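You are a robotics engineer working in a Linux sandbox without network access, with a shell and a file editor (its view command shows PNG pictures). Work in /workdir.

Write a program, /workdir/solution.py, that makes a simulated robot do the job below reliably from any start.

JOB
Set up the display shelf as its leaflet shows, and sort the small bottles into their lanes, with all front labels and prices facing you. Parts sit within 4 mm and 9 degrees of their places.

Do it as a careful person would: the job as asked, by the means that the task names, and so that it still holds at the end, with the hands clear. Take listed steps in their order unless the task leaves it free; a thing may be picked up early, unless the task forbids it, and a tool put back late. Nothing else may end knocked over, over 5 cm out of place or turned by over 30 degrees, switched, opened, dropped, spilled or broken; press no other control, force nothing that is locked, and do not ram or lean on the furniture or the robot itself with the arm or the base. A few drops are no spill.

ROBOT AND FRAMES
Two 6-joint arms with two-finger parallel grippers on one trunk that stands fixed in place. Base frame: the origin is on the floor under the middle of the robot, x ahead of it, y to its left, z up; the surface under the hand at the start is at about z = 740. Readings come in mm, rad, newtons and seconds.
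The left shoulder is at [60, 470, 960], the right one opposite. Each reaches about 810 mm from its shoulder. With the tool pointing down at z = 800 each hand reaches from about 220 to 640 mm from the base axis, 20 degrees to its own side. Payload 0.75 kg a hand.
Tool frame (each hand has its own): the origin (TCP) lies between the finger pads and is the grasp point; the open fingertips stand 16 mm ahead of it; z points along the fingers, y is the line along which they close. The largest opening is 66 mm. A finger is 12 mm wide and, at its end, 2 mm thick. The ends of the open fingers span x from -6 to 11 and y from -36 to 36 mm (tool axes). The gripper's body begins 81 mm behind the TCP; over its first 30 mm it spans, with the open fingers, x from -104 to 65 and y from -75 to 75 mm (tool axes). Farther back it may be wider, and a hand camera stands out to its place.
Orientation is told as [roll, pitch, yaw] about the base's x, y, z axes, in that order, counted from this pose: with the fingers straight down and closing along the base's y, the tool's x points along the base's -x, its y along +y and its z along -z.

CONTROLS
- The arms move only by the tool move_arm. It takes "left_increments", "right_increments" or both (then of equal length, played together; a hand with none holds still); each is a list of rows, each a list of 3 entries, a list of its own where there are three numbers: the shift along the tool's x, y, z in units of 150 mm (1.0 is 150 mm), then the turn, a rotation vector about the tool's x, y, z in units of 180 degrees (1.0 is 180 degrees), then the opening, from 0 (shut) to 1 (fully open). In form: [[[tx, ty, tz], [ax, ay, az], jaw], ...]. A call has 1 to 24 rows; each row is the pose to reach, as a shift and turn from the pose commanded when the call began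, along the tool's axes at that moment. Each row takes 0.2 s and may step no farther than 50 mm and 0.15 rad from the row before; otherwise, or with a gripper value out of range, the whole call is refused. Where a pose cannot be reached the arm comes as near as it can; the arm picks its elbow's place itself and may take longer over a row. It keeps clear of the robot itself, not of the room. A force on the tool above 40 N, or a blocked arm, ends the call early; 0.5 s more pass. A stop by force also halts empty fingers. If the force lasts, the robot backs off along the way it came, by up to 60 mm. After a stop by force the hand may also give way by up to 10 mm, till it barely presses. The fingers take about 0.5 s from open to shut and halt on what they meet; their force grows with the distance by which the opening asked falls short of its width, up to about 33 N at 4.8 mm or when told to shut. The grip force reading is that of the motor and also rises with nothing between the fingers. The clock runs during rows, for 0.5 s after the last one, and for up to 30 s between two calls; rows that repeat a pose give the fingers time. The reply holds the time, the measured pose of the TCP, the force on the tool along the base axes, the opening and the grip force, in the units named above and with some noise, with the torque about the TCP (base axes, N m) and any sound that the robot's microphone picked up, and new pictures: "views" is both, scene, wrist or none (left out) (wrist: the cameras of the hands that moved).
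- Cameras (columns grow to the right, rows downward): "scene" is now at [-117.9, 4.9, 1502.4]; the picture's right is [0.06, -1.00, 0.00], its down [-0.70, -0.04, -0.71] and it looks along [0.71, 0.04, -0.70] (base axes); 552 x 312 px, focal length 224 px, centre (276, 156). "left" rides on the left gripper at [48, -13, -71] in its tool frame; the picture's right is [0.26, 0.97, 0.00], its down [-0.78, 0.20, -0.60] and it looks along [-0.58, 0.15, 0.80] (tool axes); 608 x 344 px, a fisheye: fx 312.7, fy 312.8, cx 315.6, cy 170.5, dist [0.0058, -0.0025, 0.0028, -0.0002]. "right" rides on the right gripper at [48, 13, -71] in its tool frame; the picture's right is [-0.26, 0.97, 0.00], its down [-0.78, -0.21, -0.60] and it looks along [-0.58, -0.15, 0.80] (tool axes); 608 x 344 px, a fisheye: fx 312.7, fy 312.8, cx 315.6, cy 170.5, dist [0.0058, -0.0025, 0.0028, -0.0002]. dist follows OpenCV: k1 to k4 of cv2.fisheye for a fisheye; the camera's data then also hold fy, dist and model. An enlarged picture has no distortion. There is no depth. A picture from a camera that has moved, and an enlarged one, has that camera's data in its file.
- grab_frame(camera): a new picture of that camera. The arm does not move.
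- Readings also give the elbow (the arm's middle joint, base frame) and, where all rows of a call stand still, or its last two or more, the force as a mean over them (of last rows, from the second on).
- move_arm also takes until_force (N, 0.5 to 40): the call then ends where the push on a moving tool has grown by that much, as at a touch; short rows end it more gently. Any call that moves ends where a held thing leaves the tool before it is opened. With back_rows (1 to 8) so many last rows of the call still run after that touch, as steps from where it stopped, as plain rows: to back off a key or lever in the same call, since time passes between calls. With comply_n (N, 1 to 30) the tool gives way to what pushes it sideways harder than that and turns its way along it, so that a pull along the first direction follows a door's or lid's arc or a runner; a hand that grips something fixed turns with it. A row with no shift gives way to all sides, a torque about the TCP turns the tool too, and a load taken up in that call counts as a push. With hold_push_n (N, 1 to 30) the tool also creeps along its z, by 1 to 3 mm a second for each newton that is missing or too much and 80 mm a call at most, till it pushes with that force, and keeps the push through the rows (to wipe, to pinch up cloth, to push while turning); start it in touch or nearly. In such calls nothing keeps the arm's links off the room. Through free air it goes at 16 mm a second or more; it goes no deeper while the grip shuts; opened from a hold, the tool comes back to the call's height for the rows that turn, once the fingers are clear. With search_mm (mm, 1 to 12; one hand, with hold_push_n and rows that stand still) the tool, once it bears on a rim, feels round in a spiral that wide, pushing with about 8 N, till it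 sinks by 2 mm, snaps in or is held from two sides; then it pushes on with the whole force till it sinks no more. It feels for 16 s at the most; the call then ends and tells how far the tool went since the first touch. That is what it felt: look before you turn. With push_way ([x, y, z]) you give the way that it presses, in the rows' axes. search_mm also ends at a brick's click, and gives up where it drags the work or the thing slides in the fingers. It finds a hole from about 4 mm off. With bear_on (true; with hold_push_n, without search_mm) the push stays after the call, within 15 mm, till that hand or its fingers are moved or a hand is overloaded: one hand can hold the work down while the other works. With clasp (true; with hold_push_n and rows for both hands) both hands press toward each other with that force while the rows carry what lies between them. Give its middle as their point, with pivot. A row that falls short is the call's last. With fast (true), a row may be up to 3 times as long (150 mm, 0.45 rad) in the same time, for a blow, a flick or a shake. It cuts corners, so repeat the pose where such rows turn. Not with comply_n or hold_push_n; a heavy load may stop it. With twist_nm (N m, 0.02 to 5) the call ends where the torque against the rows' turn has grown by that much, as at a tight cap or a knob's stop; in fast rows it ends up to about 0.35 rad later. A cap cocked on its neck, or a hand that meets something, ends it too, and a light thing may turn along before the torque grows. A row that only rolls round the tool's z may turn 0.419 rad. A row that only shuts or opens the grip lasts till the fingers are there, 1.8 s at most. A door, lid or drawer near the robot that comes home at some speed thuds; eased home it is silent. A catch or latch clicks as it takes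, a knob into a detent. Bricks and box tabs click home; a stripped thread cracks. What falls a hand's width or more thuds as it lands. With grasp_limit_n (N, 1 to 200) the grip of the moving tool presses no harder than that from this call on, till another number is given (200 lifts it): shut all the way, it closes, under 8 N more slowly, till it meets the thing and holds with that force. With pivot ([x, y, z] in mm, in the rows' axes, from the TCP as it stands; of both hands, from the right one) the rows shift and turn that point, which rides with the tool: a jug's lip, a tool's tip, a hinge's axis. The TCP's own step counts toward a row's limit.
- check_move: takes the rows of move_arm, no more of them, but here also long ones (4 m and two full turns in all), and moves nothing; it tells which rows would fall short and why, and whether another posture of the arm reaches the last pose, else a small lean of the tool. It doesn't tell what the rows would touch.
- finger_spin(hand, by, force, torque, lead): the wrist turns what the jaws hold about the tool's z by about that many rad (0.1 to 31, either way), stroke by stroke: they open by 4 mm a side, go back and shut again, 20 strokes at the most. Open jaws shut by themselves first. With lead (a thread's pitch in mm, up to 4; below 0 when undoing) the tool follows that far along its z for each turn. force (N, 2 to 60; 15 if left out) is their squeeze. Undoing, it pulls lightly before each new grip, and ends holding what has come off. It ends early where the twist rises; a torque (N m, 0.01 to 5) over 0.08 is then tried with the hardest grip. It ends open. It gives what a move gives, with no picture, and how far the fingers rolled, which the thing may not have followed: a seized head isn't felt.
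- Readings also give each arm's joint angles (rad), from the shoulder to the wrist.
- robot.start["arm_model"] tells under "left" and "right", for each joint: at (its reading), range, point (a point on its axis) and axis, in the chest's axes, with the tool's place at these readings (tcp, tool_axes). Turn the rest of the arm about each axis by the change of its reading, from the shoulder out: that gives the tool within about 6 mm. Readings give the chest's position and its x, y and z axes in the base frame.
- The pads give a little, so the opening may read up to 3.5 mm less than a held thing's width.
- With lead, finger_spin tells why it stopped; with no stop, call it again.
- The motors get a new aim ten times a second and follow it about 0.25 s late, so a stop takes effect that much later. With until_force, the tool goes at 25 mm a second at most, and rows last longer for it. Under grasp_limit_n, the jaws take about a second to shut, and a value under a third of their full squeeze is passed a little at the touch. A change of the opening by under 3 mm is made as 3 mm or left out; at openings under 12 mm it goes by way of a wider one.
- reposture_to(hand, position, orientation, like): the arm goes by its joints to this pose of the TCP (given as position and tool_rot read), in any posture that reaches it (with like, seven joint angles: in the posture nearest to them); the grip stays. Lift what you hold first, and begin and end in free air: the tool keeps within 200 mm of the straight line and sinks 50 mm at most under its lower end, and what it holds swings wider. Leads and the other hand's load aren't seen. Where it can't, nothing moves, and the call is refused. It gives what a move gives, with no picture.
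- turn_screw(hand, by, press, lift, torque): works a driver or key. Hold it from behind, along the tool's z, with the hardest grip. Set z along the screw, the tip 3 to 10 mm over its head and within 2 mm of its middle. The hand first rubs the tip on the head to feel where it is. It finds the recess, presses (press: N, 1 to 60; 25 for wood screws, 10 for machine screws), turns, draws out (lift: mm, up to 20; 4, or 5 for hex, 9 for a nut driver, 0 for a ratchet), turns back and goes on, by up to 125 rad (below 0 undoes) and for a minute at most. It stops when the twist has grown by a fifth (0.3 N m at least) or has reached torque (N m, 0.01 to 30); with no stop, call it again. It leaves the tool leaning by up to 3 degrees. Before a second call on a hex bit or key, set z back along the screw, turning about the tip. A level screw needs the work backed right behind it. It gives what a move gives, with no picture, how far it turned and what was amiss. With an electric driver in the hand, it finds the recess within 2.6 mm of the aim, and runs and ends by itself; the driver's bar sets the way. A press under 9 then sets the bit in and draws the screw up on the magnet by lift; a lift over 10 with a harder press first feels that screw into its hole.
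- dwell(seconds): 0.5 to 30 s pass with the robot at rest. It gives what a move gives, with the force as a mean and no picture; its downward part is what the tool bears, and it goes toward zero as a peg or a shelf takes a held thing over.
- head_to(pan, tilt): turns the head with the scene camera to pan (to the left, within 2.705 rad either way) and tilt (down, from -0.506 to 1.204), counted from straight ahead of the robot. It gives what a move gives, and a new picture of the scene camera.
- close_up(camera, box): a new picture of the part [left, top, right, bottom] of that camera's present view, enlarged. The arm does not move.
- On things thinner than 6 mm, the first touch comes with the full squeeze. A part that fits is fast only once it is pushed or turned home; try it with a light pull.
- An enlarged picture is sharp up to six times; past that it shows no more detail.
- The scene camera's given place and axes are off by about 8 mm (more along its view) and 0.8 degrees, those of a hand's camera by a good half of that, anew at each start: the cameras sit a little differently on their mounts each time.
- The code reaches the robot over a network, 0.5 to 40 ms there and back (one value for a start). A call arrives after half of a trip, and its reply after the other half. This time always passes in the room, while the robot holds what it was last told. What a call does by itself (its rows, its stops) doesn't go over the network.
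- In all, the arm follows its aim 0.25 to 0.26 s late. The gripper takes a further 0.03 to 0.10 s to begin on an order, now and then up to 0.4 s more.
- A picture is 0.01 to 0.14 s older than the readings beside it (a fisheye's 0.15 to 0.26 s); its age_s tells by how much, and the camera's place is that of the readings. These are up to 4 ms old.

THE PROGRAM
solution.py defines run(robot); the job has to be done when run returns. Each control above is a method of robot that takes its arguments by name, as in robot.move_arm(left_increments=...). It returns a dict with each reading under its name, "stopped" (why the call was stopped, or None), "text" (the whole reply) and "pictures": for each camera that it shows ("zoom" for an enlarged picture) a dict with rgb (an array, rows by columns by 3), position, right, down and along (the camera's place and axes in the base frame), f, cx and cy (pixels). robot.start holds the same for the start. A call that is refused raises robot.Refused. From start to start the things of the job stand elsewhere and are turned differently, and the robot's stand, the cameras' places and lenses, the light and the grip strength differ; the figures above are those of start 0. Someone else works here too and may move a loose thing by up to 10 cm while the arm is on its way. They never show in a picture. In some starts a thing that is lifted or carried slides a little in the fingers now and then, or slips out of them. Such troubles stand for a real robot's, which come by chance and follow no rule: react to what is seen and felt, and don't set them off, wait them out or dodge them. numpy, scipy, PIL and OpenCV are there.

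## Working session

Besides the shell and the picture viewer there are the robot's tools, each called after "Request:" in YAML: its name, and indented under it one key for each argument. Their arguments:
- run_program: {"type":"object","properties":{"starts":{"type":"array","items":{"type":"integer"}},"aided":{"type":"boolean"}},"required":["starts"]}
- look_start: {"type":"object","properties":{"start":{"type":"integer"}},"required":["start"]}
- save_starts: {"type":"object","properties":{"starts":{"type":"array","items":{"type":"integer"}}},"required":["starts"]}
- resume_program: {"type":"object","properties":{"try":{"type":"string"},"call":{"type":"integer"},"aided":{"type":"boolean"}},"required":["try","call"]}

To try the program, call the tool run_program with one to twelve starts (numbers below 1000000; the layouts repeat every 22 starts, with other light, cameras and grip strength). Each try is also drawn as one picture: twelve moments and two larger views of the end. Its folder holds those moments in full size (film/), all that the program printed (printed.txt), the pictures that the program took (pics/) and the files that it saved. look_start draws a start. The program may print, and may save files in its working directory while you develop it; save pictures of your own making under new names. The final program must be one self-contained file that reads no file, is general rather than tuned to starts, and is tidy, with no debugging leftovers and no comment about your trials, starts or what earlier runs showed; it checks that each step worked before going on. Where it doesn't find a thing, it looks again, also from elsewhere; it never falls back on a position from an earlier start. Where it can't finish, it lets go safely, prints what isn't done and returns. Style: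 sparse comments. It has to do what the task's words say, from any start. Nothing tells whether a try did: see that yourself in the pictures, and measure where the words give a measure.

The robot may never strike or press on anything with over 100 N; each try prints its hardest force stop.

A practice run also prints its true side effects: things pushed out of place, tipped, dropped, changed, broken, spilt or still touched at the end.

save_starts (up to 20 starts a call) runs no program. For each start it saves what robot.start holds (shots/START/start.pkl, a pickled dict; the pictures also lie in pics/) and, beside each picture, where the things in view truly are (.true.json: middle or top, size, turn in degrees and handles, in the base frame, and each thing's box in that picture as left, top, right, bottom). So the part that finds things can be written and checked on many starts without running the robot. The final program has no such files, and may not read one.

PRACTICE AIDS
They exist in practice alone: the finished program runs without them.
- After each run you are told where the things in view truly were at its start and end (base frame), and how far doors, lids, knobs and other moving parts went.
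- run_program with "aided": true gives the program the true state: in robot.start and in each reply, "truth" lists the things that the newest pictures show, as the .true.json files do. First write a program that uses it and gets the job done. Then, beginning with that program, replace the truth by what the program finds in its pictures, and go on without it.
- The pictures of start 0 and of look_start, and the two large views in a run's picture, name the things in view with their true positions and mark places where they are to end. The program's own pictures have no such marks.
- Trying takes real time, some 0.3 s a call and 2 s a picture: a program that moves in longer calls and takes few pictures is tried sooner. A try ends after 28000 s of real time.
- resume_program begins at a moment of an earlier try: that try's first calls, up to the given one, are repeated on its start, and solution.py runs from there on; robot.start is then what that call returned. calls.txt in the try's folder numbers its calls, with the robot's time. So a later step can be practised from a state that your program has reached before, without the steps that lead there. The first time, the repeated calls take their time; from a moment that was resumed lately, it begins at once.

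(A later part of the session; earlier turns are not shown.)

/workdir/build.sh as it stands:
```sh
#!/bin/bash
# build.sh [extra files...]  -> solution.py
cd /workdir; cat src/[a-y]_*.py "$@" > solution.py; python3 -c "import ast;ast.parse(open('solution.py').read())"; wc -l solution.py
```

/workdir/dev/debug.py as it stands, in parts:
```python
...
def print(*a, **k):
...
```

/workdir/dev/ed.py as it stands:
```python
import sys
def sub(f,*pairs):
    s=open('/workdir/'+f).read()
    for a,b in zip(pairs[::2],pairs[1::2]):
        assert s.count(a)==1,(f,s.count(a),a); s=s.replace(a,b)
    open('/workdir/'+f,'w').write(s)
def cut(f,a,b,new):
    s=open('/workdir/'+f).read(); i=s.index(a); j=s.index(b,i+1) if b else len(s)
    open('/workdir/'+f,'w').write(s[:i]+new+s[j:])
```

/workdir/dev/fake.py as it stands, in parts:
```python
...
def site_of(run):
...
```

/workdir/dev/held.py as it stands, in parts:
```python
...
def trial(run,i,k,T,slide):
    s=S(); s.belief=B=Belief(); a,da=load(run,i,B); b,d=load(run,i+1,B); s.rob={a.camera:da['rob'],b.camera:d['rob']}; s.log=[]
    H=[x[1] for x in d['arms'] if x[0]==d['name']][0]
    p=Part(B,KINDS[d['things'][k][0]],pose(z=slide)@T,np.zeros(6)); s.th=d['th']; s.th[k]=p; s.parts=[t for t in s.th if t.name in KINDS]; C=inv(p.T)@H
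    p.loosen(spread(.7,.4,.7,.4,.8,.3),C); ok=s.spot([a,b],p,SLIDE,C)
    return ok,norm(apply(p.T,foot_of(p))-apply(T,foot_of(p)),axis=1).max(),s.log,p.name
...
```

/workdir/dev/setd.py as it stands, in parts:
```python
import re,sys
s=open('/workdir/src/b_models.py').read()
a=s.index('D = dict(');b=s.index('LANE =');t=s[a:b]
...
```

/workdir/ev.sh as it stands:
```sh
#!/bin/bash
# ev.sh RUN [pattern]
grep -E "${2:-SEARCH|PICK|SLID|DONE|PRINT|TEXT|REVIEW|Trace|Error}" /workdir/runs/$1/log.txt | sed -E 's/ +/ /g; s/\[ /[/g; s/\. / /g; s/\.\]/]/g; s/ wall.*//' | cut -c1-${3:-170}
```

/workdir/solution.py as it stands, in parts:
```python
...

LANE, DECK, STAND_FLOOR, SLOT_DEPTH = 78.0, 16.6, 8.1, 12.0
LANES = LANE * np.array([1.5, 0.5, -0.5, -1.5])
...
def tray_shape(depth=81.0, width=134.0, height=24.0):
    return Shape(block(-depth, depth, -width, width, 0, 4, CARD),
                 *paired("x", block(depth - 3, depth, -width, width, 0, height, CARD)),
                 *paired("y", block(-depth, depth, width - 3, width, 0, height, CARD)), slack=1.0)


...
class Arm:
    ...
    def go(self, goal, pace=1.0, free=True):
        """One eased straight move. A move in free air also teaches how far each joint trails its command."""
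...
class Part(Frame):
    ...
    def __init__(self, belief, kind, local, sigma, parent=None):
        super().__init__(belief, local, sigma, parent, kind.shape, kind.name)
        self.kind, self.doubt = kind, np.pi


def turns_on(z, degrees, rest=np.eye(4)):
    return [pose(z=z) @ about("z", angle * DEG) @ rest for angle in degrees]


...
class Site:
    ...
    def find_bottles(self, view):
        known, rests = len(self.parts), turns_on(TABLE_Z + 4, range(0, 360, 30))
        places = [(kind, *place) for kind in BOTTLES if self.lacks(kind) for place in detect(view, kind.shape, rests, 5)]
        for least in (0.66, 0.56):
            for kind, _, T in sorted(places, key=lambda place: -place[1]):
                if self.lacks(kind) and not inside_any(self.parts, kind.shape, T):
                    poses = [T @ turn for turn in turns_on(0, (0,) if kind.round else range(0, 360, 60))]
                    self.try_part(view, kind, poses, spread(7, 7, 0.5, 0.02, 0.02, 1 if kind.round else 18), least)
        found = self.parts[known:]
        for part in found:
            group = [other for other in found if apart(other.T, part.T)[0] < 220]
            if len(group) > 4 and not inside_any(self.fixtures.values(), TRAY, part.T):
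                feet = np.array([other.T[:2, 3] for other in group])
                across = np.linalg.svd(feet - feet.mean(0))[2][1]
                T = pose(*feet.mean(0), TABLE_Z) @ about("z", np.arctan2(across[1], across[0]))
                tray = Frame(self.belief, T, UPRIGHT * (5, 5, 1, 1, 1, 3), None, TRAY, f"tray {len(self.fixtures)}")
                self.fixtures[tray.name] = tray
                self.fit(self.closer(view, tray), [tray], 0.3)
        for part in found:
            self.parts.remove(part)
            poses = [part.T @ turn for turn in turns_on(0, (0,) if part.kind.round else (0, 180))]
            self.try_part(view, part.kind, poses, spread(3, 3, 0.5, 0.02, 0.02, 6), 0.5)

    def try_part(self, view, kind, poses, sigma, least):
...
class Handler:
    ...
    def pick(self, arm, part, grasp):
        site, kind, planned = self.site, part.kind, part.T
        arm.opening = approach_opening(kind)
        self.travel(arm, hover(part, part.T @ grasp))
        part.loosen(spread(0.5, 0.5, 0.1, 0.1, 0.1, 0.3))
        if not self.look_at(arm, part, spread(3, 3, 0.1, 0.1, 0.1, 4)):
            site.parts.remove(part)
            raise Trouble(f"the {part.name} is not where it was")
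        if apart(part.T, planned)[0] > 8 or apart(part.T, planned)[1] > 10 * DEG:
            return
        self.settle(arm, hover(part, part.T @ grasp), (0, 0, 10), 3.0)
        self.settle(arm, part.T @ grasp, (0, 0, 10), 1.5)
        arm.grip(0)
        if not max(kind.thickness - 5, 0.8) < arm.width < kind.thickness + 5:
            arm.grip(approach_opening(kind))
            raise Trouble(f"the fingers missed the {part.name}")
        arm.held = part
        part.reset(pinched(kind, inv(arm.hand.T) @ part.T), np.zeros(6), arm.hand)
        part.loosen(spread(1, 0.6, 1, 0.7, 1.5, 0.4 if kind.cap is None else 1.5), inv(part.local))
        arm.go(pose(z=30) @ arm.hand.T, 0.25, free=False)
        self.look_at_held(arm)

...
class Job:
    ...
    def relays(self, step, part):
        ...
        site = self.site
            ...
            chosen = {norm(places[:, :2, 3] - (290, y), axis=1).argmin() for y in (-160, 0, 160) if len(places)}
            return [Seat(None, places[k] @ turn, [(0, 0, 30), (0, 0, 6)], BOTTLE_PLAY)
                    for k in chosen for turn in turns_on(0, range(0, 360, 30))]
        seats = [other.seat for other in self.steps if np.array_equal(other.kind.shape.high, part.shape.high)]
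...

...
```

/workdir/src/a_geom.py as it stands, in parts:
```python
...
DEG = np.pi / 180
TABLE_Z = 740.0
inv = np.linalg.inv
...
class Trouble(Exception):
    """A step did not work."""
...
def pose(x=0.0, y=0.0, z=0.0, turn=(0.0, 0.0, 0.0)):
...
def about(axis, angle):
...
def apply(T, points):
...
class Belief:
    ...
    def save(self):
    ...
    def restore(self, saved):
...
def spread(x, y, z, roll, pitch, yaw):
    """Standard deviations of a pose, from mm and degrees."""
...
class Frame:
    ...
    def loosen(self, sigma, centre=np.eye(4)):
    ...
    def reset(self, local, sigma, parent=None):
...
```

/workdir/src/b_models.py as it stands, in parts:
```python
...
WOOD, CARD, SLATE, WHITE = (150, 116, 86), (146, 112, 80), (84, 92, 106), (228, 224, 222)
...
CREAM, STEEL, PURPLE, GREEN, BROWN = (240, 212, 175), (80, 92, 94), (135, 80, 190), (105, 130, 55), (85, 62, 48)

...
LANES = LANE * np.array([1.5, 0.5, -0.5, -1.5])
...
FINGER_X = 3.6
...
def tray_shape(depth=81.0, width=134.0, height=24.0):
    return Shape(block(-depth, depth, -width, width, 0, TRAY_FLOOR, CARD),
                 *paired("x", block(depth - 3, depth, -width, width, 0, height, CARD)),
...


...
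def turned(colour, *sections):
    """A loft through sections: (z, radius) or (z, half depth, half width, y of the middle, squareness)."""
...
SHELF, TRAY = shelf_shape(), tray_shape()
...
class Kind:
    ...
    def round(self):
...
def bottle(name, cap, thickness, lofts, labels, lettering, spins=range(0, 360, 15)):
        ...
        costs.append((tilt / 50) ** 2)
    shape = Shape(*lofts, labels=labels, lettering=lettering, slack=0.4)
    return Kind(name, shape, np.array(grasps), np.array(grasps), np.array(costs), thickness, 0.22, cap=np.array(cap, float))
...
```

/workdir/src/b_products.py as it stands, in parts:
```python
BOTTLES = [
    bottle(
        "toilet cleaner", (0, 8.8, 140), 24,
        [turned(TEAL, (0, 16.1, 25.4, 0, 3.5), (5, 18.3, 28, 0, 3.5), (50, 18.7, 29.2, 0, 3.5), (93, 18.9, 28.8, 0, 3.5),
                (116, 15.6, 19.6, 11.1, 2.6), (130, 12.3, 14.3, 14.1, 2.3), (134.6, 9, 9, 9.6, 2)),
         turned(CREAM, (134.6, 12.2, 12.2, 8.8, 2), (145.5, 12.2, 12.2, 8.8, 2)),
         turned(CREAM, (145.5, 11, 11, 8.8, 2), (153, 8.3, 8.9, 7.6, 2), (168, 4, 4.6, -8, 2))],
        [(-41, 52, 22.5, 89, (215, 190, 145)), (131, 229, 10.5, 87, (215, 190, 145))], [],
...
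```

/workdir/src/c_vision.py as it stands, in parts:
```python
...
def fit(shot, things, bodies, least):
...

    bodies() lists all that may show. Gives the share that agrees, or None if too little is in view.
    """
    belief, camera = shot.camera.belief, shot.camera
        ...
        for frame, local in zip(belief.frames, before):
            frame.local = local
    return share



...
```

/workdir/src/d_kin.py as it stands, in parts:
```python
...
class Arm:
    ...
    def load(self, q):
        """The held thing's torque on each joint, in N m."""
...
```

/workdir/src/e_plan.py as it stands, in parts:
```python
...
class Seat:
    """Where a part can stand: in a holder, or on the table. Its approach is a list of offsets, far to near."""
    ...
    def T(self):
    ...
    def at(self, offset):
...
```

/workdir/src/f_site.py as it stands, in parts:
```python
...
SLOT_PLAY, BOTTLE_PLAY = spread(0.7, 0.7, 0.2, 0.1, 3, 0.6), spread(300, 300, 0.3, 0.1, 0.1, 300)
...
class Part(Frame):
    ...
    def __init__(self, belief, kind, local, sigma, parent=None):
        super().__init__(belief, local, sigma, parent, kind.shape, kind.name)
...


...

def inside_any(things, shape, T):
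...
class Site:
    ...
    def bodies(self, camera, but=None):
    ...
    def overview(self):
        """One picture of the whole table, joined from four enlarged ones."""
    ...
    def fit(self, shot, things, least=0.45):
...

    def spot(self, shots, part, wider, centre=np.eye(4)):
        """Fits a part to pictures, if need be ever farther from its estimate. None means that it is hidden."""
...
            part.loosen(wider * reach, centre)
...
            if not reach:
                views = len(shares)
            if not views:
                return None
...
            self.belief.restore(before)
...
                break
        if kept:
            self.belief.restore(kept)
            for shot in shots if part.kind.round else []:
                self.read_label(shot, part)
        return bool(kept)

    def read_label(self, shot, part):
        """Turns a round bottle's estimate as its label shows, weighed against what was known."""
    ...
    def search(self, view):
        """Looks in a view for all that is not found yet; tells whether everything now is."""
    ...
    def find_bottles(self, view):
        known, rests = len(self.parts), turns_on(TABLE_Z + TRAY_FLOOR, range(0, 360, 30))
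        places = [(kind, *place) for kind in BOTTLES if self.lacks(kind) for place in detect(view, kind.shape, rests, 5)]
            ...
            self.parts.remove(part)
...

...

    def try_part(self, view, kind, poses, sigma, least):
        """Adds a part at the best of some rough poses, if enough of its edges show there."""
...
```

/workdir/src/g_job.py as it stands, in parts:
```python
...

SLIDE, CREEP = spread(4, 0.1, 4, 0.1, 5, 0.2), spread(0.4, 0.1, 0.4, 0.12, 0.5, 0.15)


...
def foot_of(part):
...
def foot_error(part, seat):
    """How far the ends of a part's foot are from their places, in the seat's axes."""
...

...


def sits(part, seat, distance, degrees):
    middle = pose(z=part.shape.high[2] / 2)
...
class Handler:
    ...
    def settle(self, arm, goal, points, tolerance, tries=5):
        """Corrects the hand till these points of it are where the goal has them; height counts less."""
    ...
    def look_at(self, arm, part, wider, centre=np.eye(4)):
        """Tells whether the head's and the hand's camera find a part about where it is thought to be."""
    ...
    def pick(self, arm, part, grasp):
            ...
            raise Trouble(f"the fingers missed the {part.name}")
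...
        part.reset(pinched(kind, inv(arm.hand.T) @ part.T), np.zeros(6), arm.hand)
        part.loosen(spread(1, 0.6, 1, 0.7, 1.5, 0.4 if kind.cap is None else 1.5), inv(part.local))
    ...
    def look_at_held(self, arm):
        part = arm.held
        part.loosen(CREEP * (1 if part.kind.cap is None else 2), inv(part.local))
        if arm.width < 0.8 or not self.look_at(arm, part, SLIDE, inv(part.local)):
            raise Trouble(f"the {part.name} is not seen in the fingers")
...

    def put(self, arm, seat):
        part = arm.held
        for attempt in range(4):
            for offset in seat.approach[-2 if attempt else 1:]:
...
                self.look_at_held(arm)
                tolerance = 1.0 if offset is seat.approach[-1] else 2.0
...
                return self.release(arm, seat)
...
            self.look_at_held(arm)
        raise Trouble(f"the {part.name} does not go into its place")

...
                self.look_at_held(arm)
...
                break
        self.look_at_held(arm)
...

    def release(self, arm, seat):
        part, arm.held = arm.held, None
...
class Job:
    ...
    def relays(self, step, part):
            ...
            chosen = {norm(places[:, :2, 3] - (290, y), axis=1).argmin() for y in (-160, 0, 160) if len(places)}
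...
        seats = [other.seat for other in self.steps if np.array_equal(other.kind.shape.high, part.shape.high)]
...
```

```bash
cd /workdir/dev && python3 - <<'E'
from ed import *
cut('src/f_site.py','    def spot(self','    def read_label','''    def spot(self, shots, part, wider, centre=np.eye(4)):
        """Fits a part to pictures, if need be ever farther from its estimate. None means that it is hidden."""
        before, best, kept = self.belief.save(), 0.0, None
        others = [other for other in self.parts if other is not part]
        for reach, least in ((0, 0.45), (1, 0.55), (3, 0.6)):
            part.loosen(wider * reach, centre)
            shares = [share for share in [self.fit(shot, [part], 0.52) for shot in shots] if share is not None]
            if not reach:
                views = len(shares)
            if not views:
                return None
            share = sum(shares) / max(views, len(shares))
            if share > max(least, best + 0.06 * np.sqrt(reach)) and not inside_any(others, part.shape, part.T):
                best, kept = share, self.belief.save()
            self.belief.restore(before)
            if best > 0.76:
                break
        if kept:
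            self.belief.restore(kept)
            for shot in shots if part.kind.round else []:
                self.read_label(shot, part)
        return bool(kept)

''')
sub('src/f_site.py','''def turns_on(z, degrees, rest=np.eye(4)):
    return [pose(z=z) @ about("z", angle * DEG) @ rest for angle in degrees]''','''def turns_on(z, degrees):
    return [pose(z=z) @ about("z", angle * DEG) for angle in degrees]''',
'''self.kind, self.doubt = kind, np.pi''','''self.kind, self.doubt, self.origin = kind, np.pi, None''',
'''            poses = [part.T @ turn for turn in turns_on(0, (0,) if part.kind.round else (0, 180))]
            self.try_part(view, part.kind, poses, spread(3, 3, 0.5, 0.02, 0.02, 6), 0.5)
''','''            turns = turns_on(self.floor_at(part.T) - part.T[2, 3], (0,) if part.kind.round else (0, 180))
            self.try_part(view, part.kind, [part.T @ turn for turn in turns], spread(4, 4, 0.5, 0.02, 0.02, 6), 0.5)

    def floor_at(self, T):
        for fixture in self.fixtures.values():
            spot, shape = (inv(fixture.T) @ T)[:2, 3], fixture.shape
            if shape in (TRAY, SHELF) and ((spot > shape.low[:2]) & (spot < shape.high[:2])).all():
                return TABLE_Z + (TRAY_FLOOR if shape is TRAY else DECK)
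        return TABLE_Z
''','turns_on(TABLE_Z + 4,','turns_on(TABLE_Z + TRAY_FLOOR,')
sub('src/b_models.py','LANE, DECK, STAND_FLOOR, SLOT_DEPTH = 78.0, 16.6, 8.1, 12.0','LANE, DECK, STAND_FLOOR, TRAY_FLOOR, SLOT_DEPTH = 78.0, 16.6, 8.1, 4.0, 12.0','width, 0, 4, CARD)','width, 0, TRAY_FLOOR, CARD)')
cut('src/g_job.py','    def put(self','    def release','''    def put(self, arm, seat):
        part = arm.held
        for attempt in range(4):
            for offset in seat.approach[-2 if attempt else 1:]:
                self.settle(arm, holding_at(part, seat, offset), apply(part.local, foot_of(part)), 2.0)
                self.look_at_held(arm)
                tolerance = 1.0 if offset is seat.approach[-1] else 2.0
                self.settle(arm, holding_at(part, seat, offset), apply(part.local, foot_of(part)), tolerance, 7)
            if self.lower(arm, seat):
                return self.release(arm, seat)
            arm.go(pose(z=seat.approach[-2][2] - foot_error(part, seat)[:, 2].min()) @ arm.hand.T, 0.25, free=False)
            part.loosen(SLIDE / 2, inv(part.local))
            self.look_at_held(arm)
        raise Trouble(f"the {part.name} does not go into its place")

    def lower(self, arm, seat):
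        """Lowers a held part in stages, as long as it follows; tells whether it got home."""
        part, entry = arm.held, seat.approach[-1][2] - 11
        for height in [entry] * (entry > 0) + [-3, -7, -11]:
            arm.go(holding_at(part, seat, (0, 0, height)), 0.15, free=False)
            if height > 10:
                self.look_at_held(arm)
            if not 2 < foot_error(part, seat)[:, 2].max() < max(height, 0) + 5.5:
                break
        self.look_at_held(arm)
        return (np.abs(foot_error(part, seat)) < (2.2, 2.2, 3.5)).all()

''')
sub('src/g_job.py','''def sits(part''','''def holding_at(part, seat, offset):
    """The hand's pose that has a held part at an offset from its seat. A plate's free end keeps off the slot's end."""
    hold = inv(part.local)
    return seat.at(offset) @ pose(y=np.clip(hold[1, 3] / 130, -0.8, 0.8)) @ hold


def sits(part''',
'''        arm.held = part
        part.reset(pinched''','''        arm.held, part.origin = part, part.T
        part.reset(pinched''',
'''            return [Seat(None, places[k] @ turn, [(0, 0, 30), (0, 0, 6)], BOTTLE_PLAY)
                    for k in chosen for turn in turns_on(0, range(0, 360, 30))]''',
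'''            places = [places[k] @ turn for k in chosen for turn in turns_on(0, range(0, 360, 30))]
            places += [part.origin] * isinstance(part.parent, Hand)
            return [Seat(None, place, [(0, 0, 30), (0, 0, 6)], BOTTLE_PLAY) for place in places]''')
E
time python3 held.py 3 0 8 15; time python3 fake.py 66 79 | grep -v '^ *\['
```

```text
0.0 divider 24 scene [0.84 0.94] hand [0.76 0.94] lost [] bad [] 0
0.0 front guard 4 scene [0.88 0.95] hand [0.79 0.91] lost ['1:227'] bad [] 0
0.0 toilet cleaner ticket 10 scene [0.79 0.93] hand [0.51 0.8 ] lost ['5:265'] bad [] 0
0.0 bathroom cleaner ticket 6 scene [0.92 0.94] hand [0.8  0.86] lost [] bad [] 0
0.0 bleach ticket 3 scene [0.85 0.93] hand [0.95 0.95] lost [] bad [] 0
0.0 floor cleaner ticket 5 scene [0.88 0.91] hand [0.69 0.84] lost [] bad ['3:459=3'] 1
0.0 toilet cleaner 11 scene [0.61 0.7 ] hand [0.35 0.56] lost [] bad ['5:592=5', '5:797=3'] 2
0.0 bathroom cleaner 4 scene [0.69 0.8 ] hand [0.69 0.74] lost [] bad [] 0
8.0 divider 24 scene [0.81 0.88] hand [0.44 0.62] lost [] bad ['0:138=4', '0:153=6', '0:174=3', '1:74=7', '1:83=4', '1:125=5', '1:134=6', '1:144=6'] 19
8.0 front guard 4 scene [0.69 0.92] hand [0.43 0.71] lost ['1:227'] bad ['1:194=6', '5:220=6'] 3
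8.0 toilet cleaner ticket 10 scene [0.37 0.69] hand [0.35 0.59] lost [] bad ['1:255=6', '1:298=4', '1:358=20', '5:251=6', '5:265=12', '5:352=8'] 6
8.0 bathroom cleaner ticket 6 scene [0.5 0.9] hand [0.45 0.73] lost [] bad ['3:329=7', '3:378=7', '5:470=6', '5:481=6'] 4
8.0 bleach ticket 3 scene [0.81 0.83] hand [0.39 0.51] lost [] bad ['5:532=7'] 1
8.0 floor cleaner ticket 5 scene [0.85 0.85] hand [0.25 0.62] lost [] bad ['3:448=7', '3:459=5', '5:555=8', '5:567=8'] 4
8.0 toilet cleaner 11 scene [0.37 0.48] hand [0.25 0.32] lost ['5:592', '5:740'] bad ['5:601=8', '5:778=3', '5:797=3'] 5
8.0 bathroom cleaner 4 scene [0.69 0.78] hand [0.38 0.48] lost [] bad [] 0
15.0 divider 24 scene [0.21 0.58] hand [0.24 0.54] lost [] bad ['0:138=6', '0:153=9', '0:174=7', '1:83=4', '1:125=6', '1:134=9', '1:144=6', '3:77=3'] 14
15.0 front guard 4 scene [0.18 0.32] hand [0.61 0.66] lost [] bad ['1:227=16'] 1
15.0 toilet cleaner ticket 10 scene [0.24 0.47] hand [0.35 0.44] lost [] bad ['1:283=15', '1:298=5', '1:358=11', '5:265=14', '5:307=14', '5:352=14'] 6
15.0 bathroom cleaner ticket 6 scene [0.33 0.48] hand [0.33 0.51] lost [] bad ['3:361=3', '3:378=5', '5:470=5'] 3
15.0 bleach ticket 3 scene [0.48 0.53] hand [0.5  0.57] lost [] bad ['5:532=14'] 1
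15.0 floor cleaner ticket 5 scene [0. 0.] hand [0.37 0.63] lost [] bad ['3:433=14', '3:448=3', '3:459=4', '5:555=15', '5:567=6'] 5
15.0 toilet cleaner 11 scene [0.31 0.34] hand [0.21 0.29] lost ['5:740', '5:754'] bad ['5:592=3', '5:601=11', '5:778=3', '5:797=3'] 6
15.0 bathroom cleaner 4 scene [0.34 0.4 ] hand [0.31 0.37] lost [] bad [] 0
66 True ['shelf', 'leaflet', 'tray 2', 'tray 3', 'divider stand', 'ticket stand', 'guard stand'] 20 lacks set() order [0 1 2 3] bare 122 pics 35 26s
79 True ['shelf', 'leaflet', 'tray 2', 'tray 3', 'divider stand', 'ticket stand', 'guard stand'] 20 lacks set() order [0 1 2 3] bare 128 pics 36 27s
real	0m42.950s
user	0m39.914s
sys	0m2.264s

real	0m58.444s
user	0m58.324s
sys	0m1.237s
```

```bash
cd /workdir/dev && cat > t20.py <<'E'
from held import *
P=pickle.load(open('held.pkl','rb'))[::int(sys.argv[1])]
for slide in map(float,sys.argv[2:]):
  for x in P:
    r=trial(*x,slide)
    if r[1]>3 or not r[0]: print(slide,x[0][-1],x[1],r[3][:10],r[0],round(r[1]),' '.join('%d'%((v or 0)*100) for v in r[2]))
E
python3 t20.py 6 8 15
```

```text
8.0 0 138 divider True 4 0 64 0 91
8.0 0 174 divider True 3 0 57 0 89
8.0 1 83 divider True 4 0 61 0 95
8.0 1 125 divider True 5 86 58 89 91
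8.0 1 144 divider True 6 90 44 91 89
8.0 1 194 front guar True 6 90 64
8.0 1 255 toilet cle True 6 90 76
8.0 1 298 toilet cle True 4 52 33 90 75
8.0 3 77 divider True 3 90 45 96 79
8.0 3 192 divider True 6 94 85
8.0 3 223 divider True 6 94 82
8.0 3 329 bathroom c True 7 92 75
8.0 3 378 bathroom c True 7 96 76
8.0 3 459 floor clea True 5 0 61 0 69 0 61
8.0 5 143 divider True 8 0 76
8.0 5 251 toilet cle True 6 84 69
8.0 5 352 toilet cle True 8 69 65 69 71 69 72
8.0 5 470 bathroom c True 6 0 41 0 75 0 78
8.0 5 555 floor clea True 8 0 86
8.0 5 592 toilet cle False 8 58 21 75 33 76 35
15.0 0 138 divider True 6 0 64 0 91
15.0 0 174 divider True 7 0 53 0 83
15.0 1 83 divider True 4 0 60 0 91
15.0 1 125 divider True 6 89 56 82 95
15.0 1 144 divider True 6 88 15 85 90
15.0 1 298 toilet cle True 5 60 41 47 46 92 65
15.0 3 77 divider True 3 40 53 96 79
15.0 3 378 bathroom c True 5 43 55 89 74
15.0 3 433 floor clea True 14 0 71 0 91
15.0 3 459 floor clea True 4 0 39 0 67 0 42
15.0 5 352 toilet cle True 14 75 49 74 44 0 50
15.0 5 470 bathroom c True 5 0 31 0 77
15.0 5 555 floor clea True 15 0 84
15.0 5 592 toilet cle True 3 37 19 75 36 77 50
15.0 5 754 toilet cle False 15 36 29 64 45 64 44
```

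```bash
cd /workdir/dev && python3 - <<'E'
from ed import *
sub('src/c_vision.py','''    bodies() lists all that may show. Gives the share that agrees, or None if too little is in view.
''','''    bodies() lists all that may show. Gives the share that agrees, less a toll for a surprising fit,
    or None if too little is in view.
''','''            frame.local = local
    return share

''','''            frame.local = local
    return share and share - np.clip(0.003 * (total @ total - len(total)), 0, 0.15)
''')
sub('src/g_job.py','SLIDE, CREEP = spread(4, 0.1, 4, 0.1, 5, 0.2), spread(0.4, 0.1, 0.4, 0.12, 0.5, 0.15)\n','''SLIDE, CREEP = spread(1, 0.1, 7, 0.1, 3, 0.2), spread(0.3, 0.1, 0.7, 0.12, 0.5, 0.15)


def grip_axes(part):
    """A frame between the pads, in a held part's axes: y is across the pads and z is the way that it would slide."""
    down = -part.parent.T[2, :3]
    return inv(part.local) @ pose(FINGER_X, 0, 7) @ about("y", np.arctan2(down[0], down[2]))
''','part.loosen(CREEP * (1 if part.kind.cap is None else 2), inv(part.local))','part.loosen(CREEP * (1 if part.kind.cap is None else 2), grip_axes(part))',
'self.look_at(arm, part, SLIDE, inv(part.local))','self.look_at(arm, part, SLIDE, grip_axes(part))','part.loosen(SLIDE / 2, inv(part.local))','part.loosen(spread(2, 0.1, 4, 0.3, 2.5, 0.2), grip_axes(part))')
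sub('src/f_site.py','best + 0.06 * np.sqrt(reach)','best + 0.03 * reach','if best > 0.76:','if best > 0.92 - 0.2 * reach:')
sub('dev/held.py','C=inv(p.T)@H\n','C=inv(p.T)@H@about("y",np.arctan2(-H[2,0],-H[2,2]))\n','spread(.7,.4,.7,.4,.8,.3)','spread(.6,.4,1,.4,.8,.3)')
E
python3 t20.py 3 0 8 15
```

```text
0.0 1 227 front guar False 0 86 87 87 88 86 88
0.0 3 459 floor clea True 3 0 72 0 77
0.0 5 265 toilet cle False 0 0 41 0 49 0 0
0.0 5 592 toilet cle True 4 69 25 75 37 76 36
0.0 5 797 toilet cle True 3 76 65 76 63 75 64
8.0 0 153 divider True 4 0 63 0 91
8.0 1 134 divider True 3 84 52 84 85
8.0 1 227 front guar False 8 58 84 87 88 86 89
8.0 1 298 toilet cle True 4 52 39 92 67
8.0 1 358 toilet cle True 8 0 46 0 40 0 51
8.0 3 77 divider True 3 85 42 96 80
8.0 3 133 divider True 9 0 67 0 70 0 66
8.0 3 167 divider True 4 0 86 0 98
8.0 3 202 divider True 4 0 58 0 98
8.0 3 448 floor clea True 9 0 46 0 62 0 46
8.0 3 459 floor clea True 8 0 63 0 65 0 45
8.0 5 133 divider True 4 83 77 93 86
8.0 5 143 divider True 4 0 80 0 98
8.0 5 175 divider True 6 73 33 95 86
8.0 5 185 divider True 3 80 64 96 96
8.0 5 265 toilet cle True 7 67 49 66 56 83 56
8.0 5 307 toilet cle True 8 38 68 73 61 73 59
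8.0 5 352 toilet cle True 6 67 63 0 85 74 80
8.0 5 470 bathroom c True 6 0 39 0 74
8.0 5 555 floor clea True 5 0 87 0 91
8.0 5 567 floor clea True 4 0 86 0 89
8.0 5 592 toilet cle True 4 50 21 75 37 76 38
8.0 5 740 toilet cle False 8 48 30 61 44 63 47
8.0 5 754 toilet cle False 8 41 29 65 44 66 45
8.0 5 778 toilet cle True 3 34 29 62 67 62 66
8.0 5 797 toilet cle True 3 60 32 75 64 75 65
15.0 0 138 divider True 3 0 64 0 89
15.0 0 153 divider True 4 0 58 0 88
15.0 1 134 divider True 4 83 54 84 84
15.0 1 227 front guar True 16 33 74 86 86 34 86
15.0 1 283 toilet cle True 10 0 45 0 85
15.0 1 298 toilet cle True 4 57 44 90 70
15.0 1 358 toilet cle True 14 70 45 0 41 0 55
15.0 3 77 divider True 3 40 55 96 80
15.0 3 133 divider True 9 0 52 0 71 0 66
15.0 3 167 divider True 4 0 54 0 95
15.0 3 202 divider True 4 0 54 0 98
15.0 3 433 floor clea True 4 0 68 0 72
15.0 3 448 floor clea True 6 0 34 0 72
15.0 3 459 floor clea True 6 0 39 0 65 0 42
15.0 5 133 divider True 4 19 22 92 85
15.0 5 143 divider True 4 0 40 0 96
15.0 5 175 divider True 5 24 31 94 86
15.0 5 265 toilet cle True 13 56 54 78 65
15.0 5 307 toilet cle True 14 0 65 0 62 0 69
15.0 5 470 bathroom c True 6 0 39 0 72
15.0 5 567 floor clea True 4 0 69 0 89
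15.0 5 592 toilet cle True 3 36 19 74 37 76 40
15.0 5 740 toilet cle False 15 33 28 61 44 63 47
15.0 5 754 toilet cle False 15 36 34 64 43 65 45
15.0 5 778 toilet cle True 3 32 29 64 67 61 67
15.0 5 797 toilet cle True 3 34 26 75 63 75 64
```

```bash
cd /workdir/dev && rm -f ../m*.png && python3 snap2.py 1.3 190 5 014_start5:265 266 307 308 353 014_start1:358 359 014_start5:593 741 755
```

```text
(no output)
```

View /workdir/m.png

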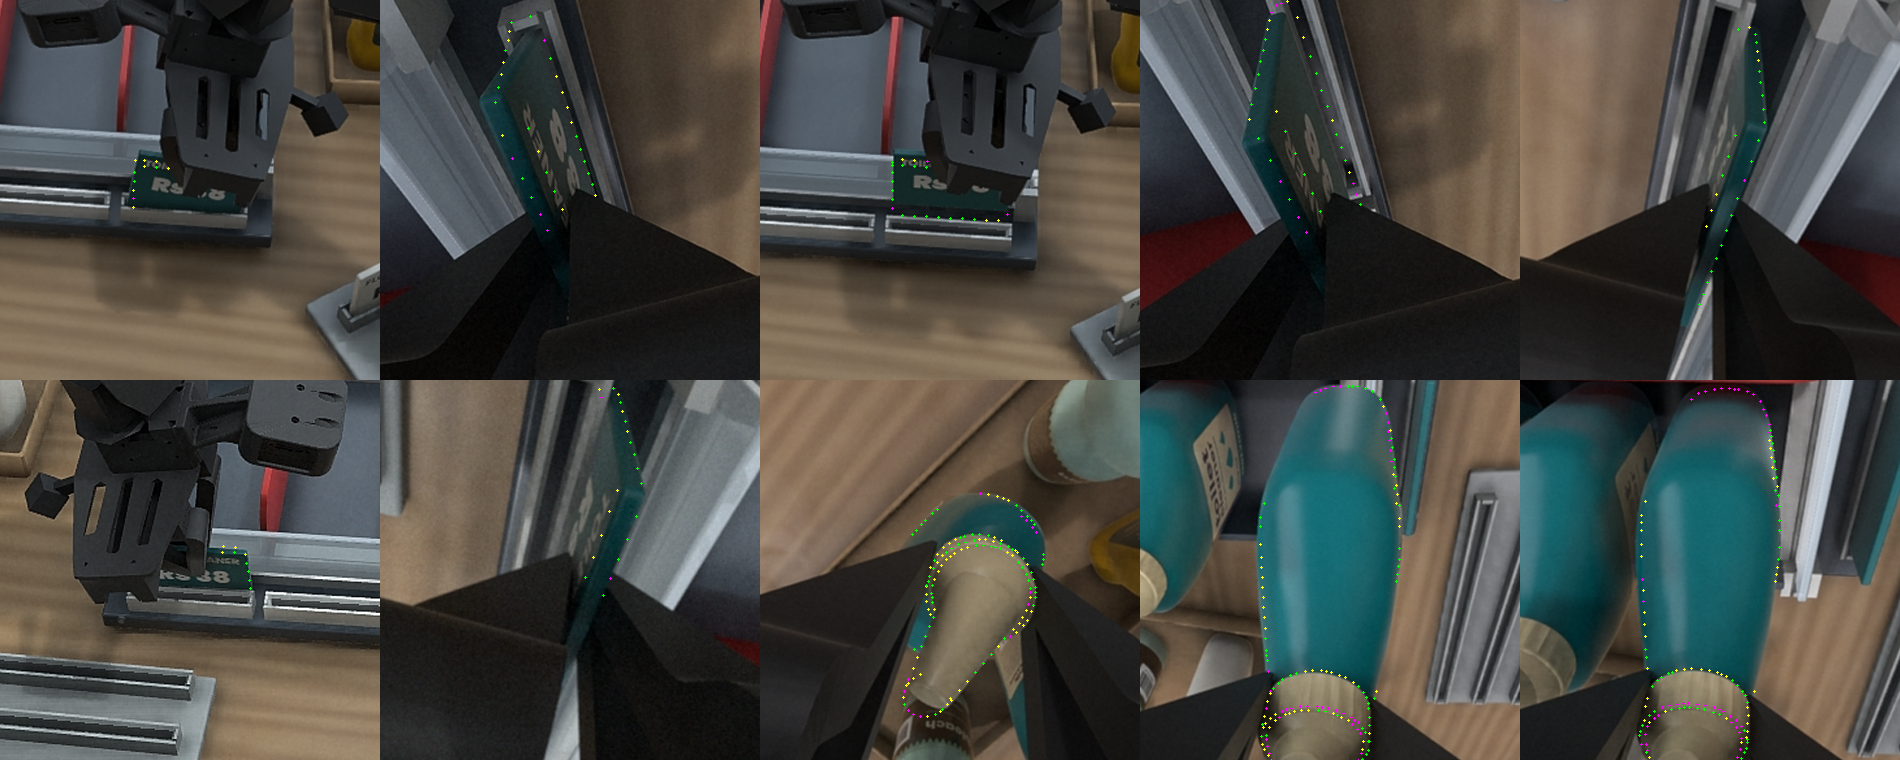

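```bash
cd /workdir/dev && python3 - <<'E'
from ed import *
sub('src/b_products.py','''         turned(CREAM, (134.6, 12.2, 12.2, 8.8, 2), (145.5, 12.2, 12.2, 8.8, 2)),
         turned(CREAM, (145.5, 11, 11, 8.8, 2), (153, 8.3, 8.9, 7.6, 2), (168, 4, 4.6, -8, 2))],''','''         turned(CREAM, (134.6, 12.2, 12.2, 8.8, 2), (145, 12, 12, 8.8, 2), (153, 8.3, 8.9, 7.6, 2), (168, 4, 4.6, -8, 2))],''')
E
cat > t19.py <<'E'
from held import *
P=[x for x in pickle.load(open('held.pkl','rb')) if x[0][-1]=='5' and x[1]>585][::2]
for sh in (0,.35,.6):
  for k in BOTTLES: k.shape.shading=sh
  for slide in (0,10):
    R=[trial(*x,slide) for x in P]
    print(sh,slide,' '.join('%s%.0f'%('' if r[0] else 'L',r[1]) for r in R),'|',' '.join('%d/%d'%tuple((v or 0)*100 for v in r[2][:2]) for r in R[:12]))
E
python3 t19.py
```

```text
0 0 2 1 0 0 2 3 2 2 2 1 2 2 2 2 3 2 0 2 1 1 1 2 0 | 72/46 90/55 86/56 66/66 73/54 70/60 72/56 78/55 64/54 65/52 69/58 75/66
0 10 4 1 1 0 2 3 3 2 3 3 2 2 3 2 3 2 0 3 1 1 2 2 1 | 48/20 75/49 81/49 49/36 39/31 52/39 55/37 31/34 28/36 39/40 38/35 34/35
0.35 0 2 1 0 0 2 3 2 2 3 0 2 2 2 2 3 2 0 2 1 1 1 2 0 | 72/51 93/59 91/61 71/68 73/67 72/73 78/69 79/63 63/57 66/57 73/63 78/70
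0.35 10 4 2 0 0 2 3 2 2 3 1 2 2 3 2 3 2 0 2 1 1 2 2 0 | 50/27 86/54 84/52 54/31 41/42 55/50 62/46 34/46 34/41 45/44 47/45 38/40
0.6 0 2 1 1 0 2 3 2 2 2 2 2 2 2 2 3 2 0 2 1 1 1 1 1 | 74/55 93/67 93/72 73/70 74/69 74/73 79/71 79/66 66/60 68/66 77/67 80/74
0.6 10 4 1 2 0 2 3 3 2 3 1 2 2 3 2 3 2 0 2 1 1 2 1 1 | 52/31 86/55 87/52 57/34 41/41 58/51 62/48 35/46 35/50 47/50 47/50 36/41
```

```bash
cd /workdir && ./ev.sh 014_start5 DONE 150 | sed 's/ cleaner//'; cd dev; python3 - <<'E'
from ed import *
sub('src/b_models.py','lettering=lettering, slack=0.4)','lettering=lettering, slack=0.4, shading=0.3)')
E
(python3 fake.py 66 74 76 | grep -E 'True|False|WRONG' | cut -c1-20,100-200) & (python3 fake.py 79 83 87 | grep -E 'True|False|WRONG'| cut -c1-20,100-200); wait
```

```text
[117 149] DONE divider [0.2 1.3 -0 -0 -0.1 0.1] est-true [-0.4 10.5 0.1] yaw 0 tilt 0/0
[159 197] DONE divider [-0.1 -0.8 -0.1 0 -0.2 -0.1] est-true [-1 10.8 1 ] yaw 0 tilt 0/0
[200 243] DONE divider [-0.5 -0.2 -0.2 0 0.5 0 ] est-true [-0.8 11 -0.1] yaw 0 tilt 1/0
[237 284] DONE front guard [0 -0.4 -0.1 -0.1 0.7 -0 ] est-true [-0.7 9.9 0.4] yaw 0 tilt 1/0
[322 380] DONE toilet ticket [0.1 -1 -0.1 0 0.9 0.5] est-true [0.1 10.2 0.5] yaw 1 tilt 1/1
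[368 437] DONE toilet ticket [-0.1 -0.2 -0 0 1.5 0 ] est-true [-1.2 11 0.5] yaw 0 tilt 1/0
[460 538] DONE bathroom ticket [0.5 0.3 0 -0 0.6 0 ] est-true [1.2 12.6 0.1] yaw 0 tilt 1/0
[494 585] DONE bathroom ticket [0.1 -0 -0 -0 0.3 0 ] est-true [-1.1 10.2 0.5] yaw 0 tilt 0/0
[538 634] DONE bleach ticket [-0.3 0.4 -0.1 0 0.7 0.2] est-true [-0.8 10.7 0.4] yaw 1 tilt 1/0
[581 685] DONE floor ticket [0.3 0.2 0 -0 0.2 -0.2] est-true [-1.1 9.4 0.6] yaw 0 tilt 0/0
[612 752] DONE toilet [0.6 0.4 0.3 0 0 -0.9] est-true [-1.7 10.4 -0.7] yaw 1 tilt 0/0
[651 814] DONE toilet [-0.2 0.4 0.3 0 0.1 -0.3] est-true [-3 10.6 -0.1] yaw -2 tilt 0/0
[680 873] DONE toilet [-0.5 -0.4 0.3 -0 -0.1 0.7]
[723 949] DONE toilet [0.9 -0.2 0 0 0 -1.4]
[769 1007] DONE toilet [2.2 -2.1 0.1 0 0 -2.2] est-true [-2.7 9.5 -0.3] yaw -2 tilt 0/0
[829 1076] DONE toilet [0.2 -0.4 -0.2 0 0.1 -0.2] est-true [-2.5 10.2 -0.6] yaw -2 tilt 0/0
[860 1134] DONE bathroom [-0.7 0.8 -0 -0 -0.1 -1.3] est-true [-0.2 8.8 -0 ] yaw -1 tilt 0/0
[907 1225] DONE bathroom [1.6 -0 -0.2 -0 0 0.3] est-true [-2 11 0.4] yaw 1 tilt 0/0
[964 1314] DONE bathroom [2.1 2.1 0.1 -0 0 0.1]
66 True ['shelf', 'l lacks set() order [0 1 2 3] bare 122 pics 35 28s
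74 True ['shelf', 'l lacks set() order [0 1 2 3] bare 103 pics 37 28s
76 True ['shelf', 'l lacks set() order [0 1 2 3] bare 82 pics 35 29s
79 True ['shelf', 'l lacks set() order [0 1 2 3] bare 128 pics 36 31s
83 True ['shelf', 'l lacks set() order [0 1 2 3] bare 86 pics 36 29s
87 True ['shelf', 'l lacks set() order [0 1 2 3] bare 123 pics 35 28s
```

```bash
cd /workdir/dev && cat > t18.py <<'E'
from fake import *
import resource
rss=lambda:resource.getrusage(resource.RUSAGE_SELF).ru_maxrss//1024
print(rss()); r,site=site_of('012_start66'); site.search(site.overview()); print(rss())
E
python3 t18.py; free -m; cd ..; ./build.sh dev/debug.py; rm -rf runs/013_start*/pics runs/014_start*/pics
```

```text
118
424
               total        used        free      shared  buff/cache   available
Mem:            3984         340        3450          13         423        3644
Swap:              0           0           0
1882 solution.py
```

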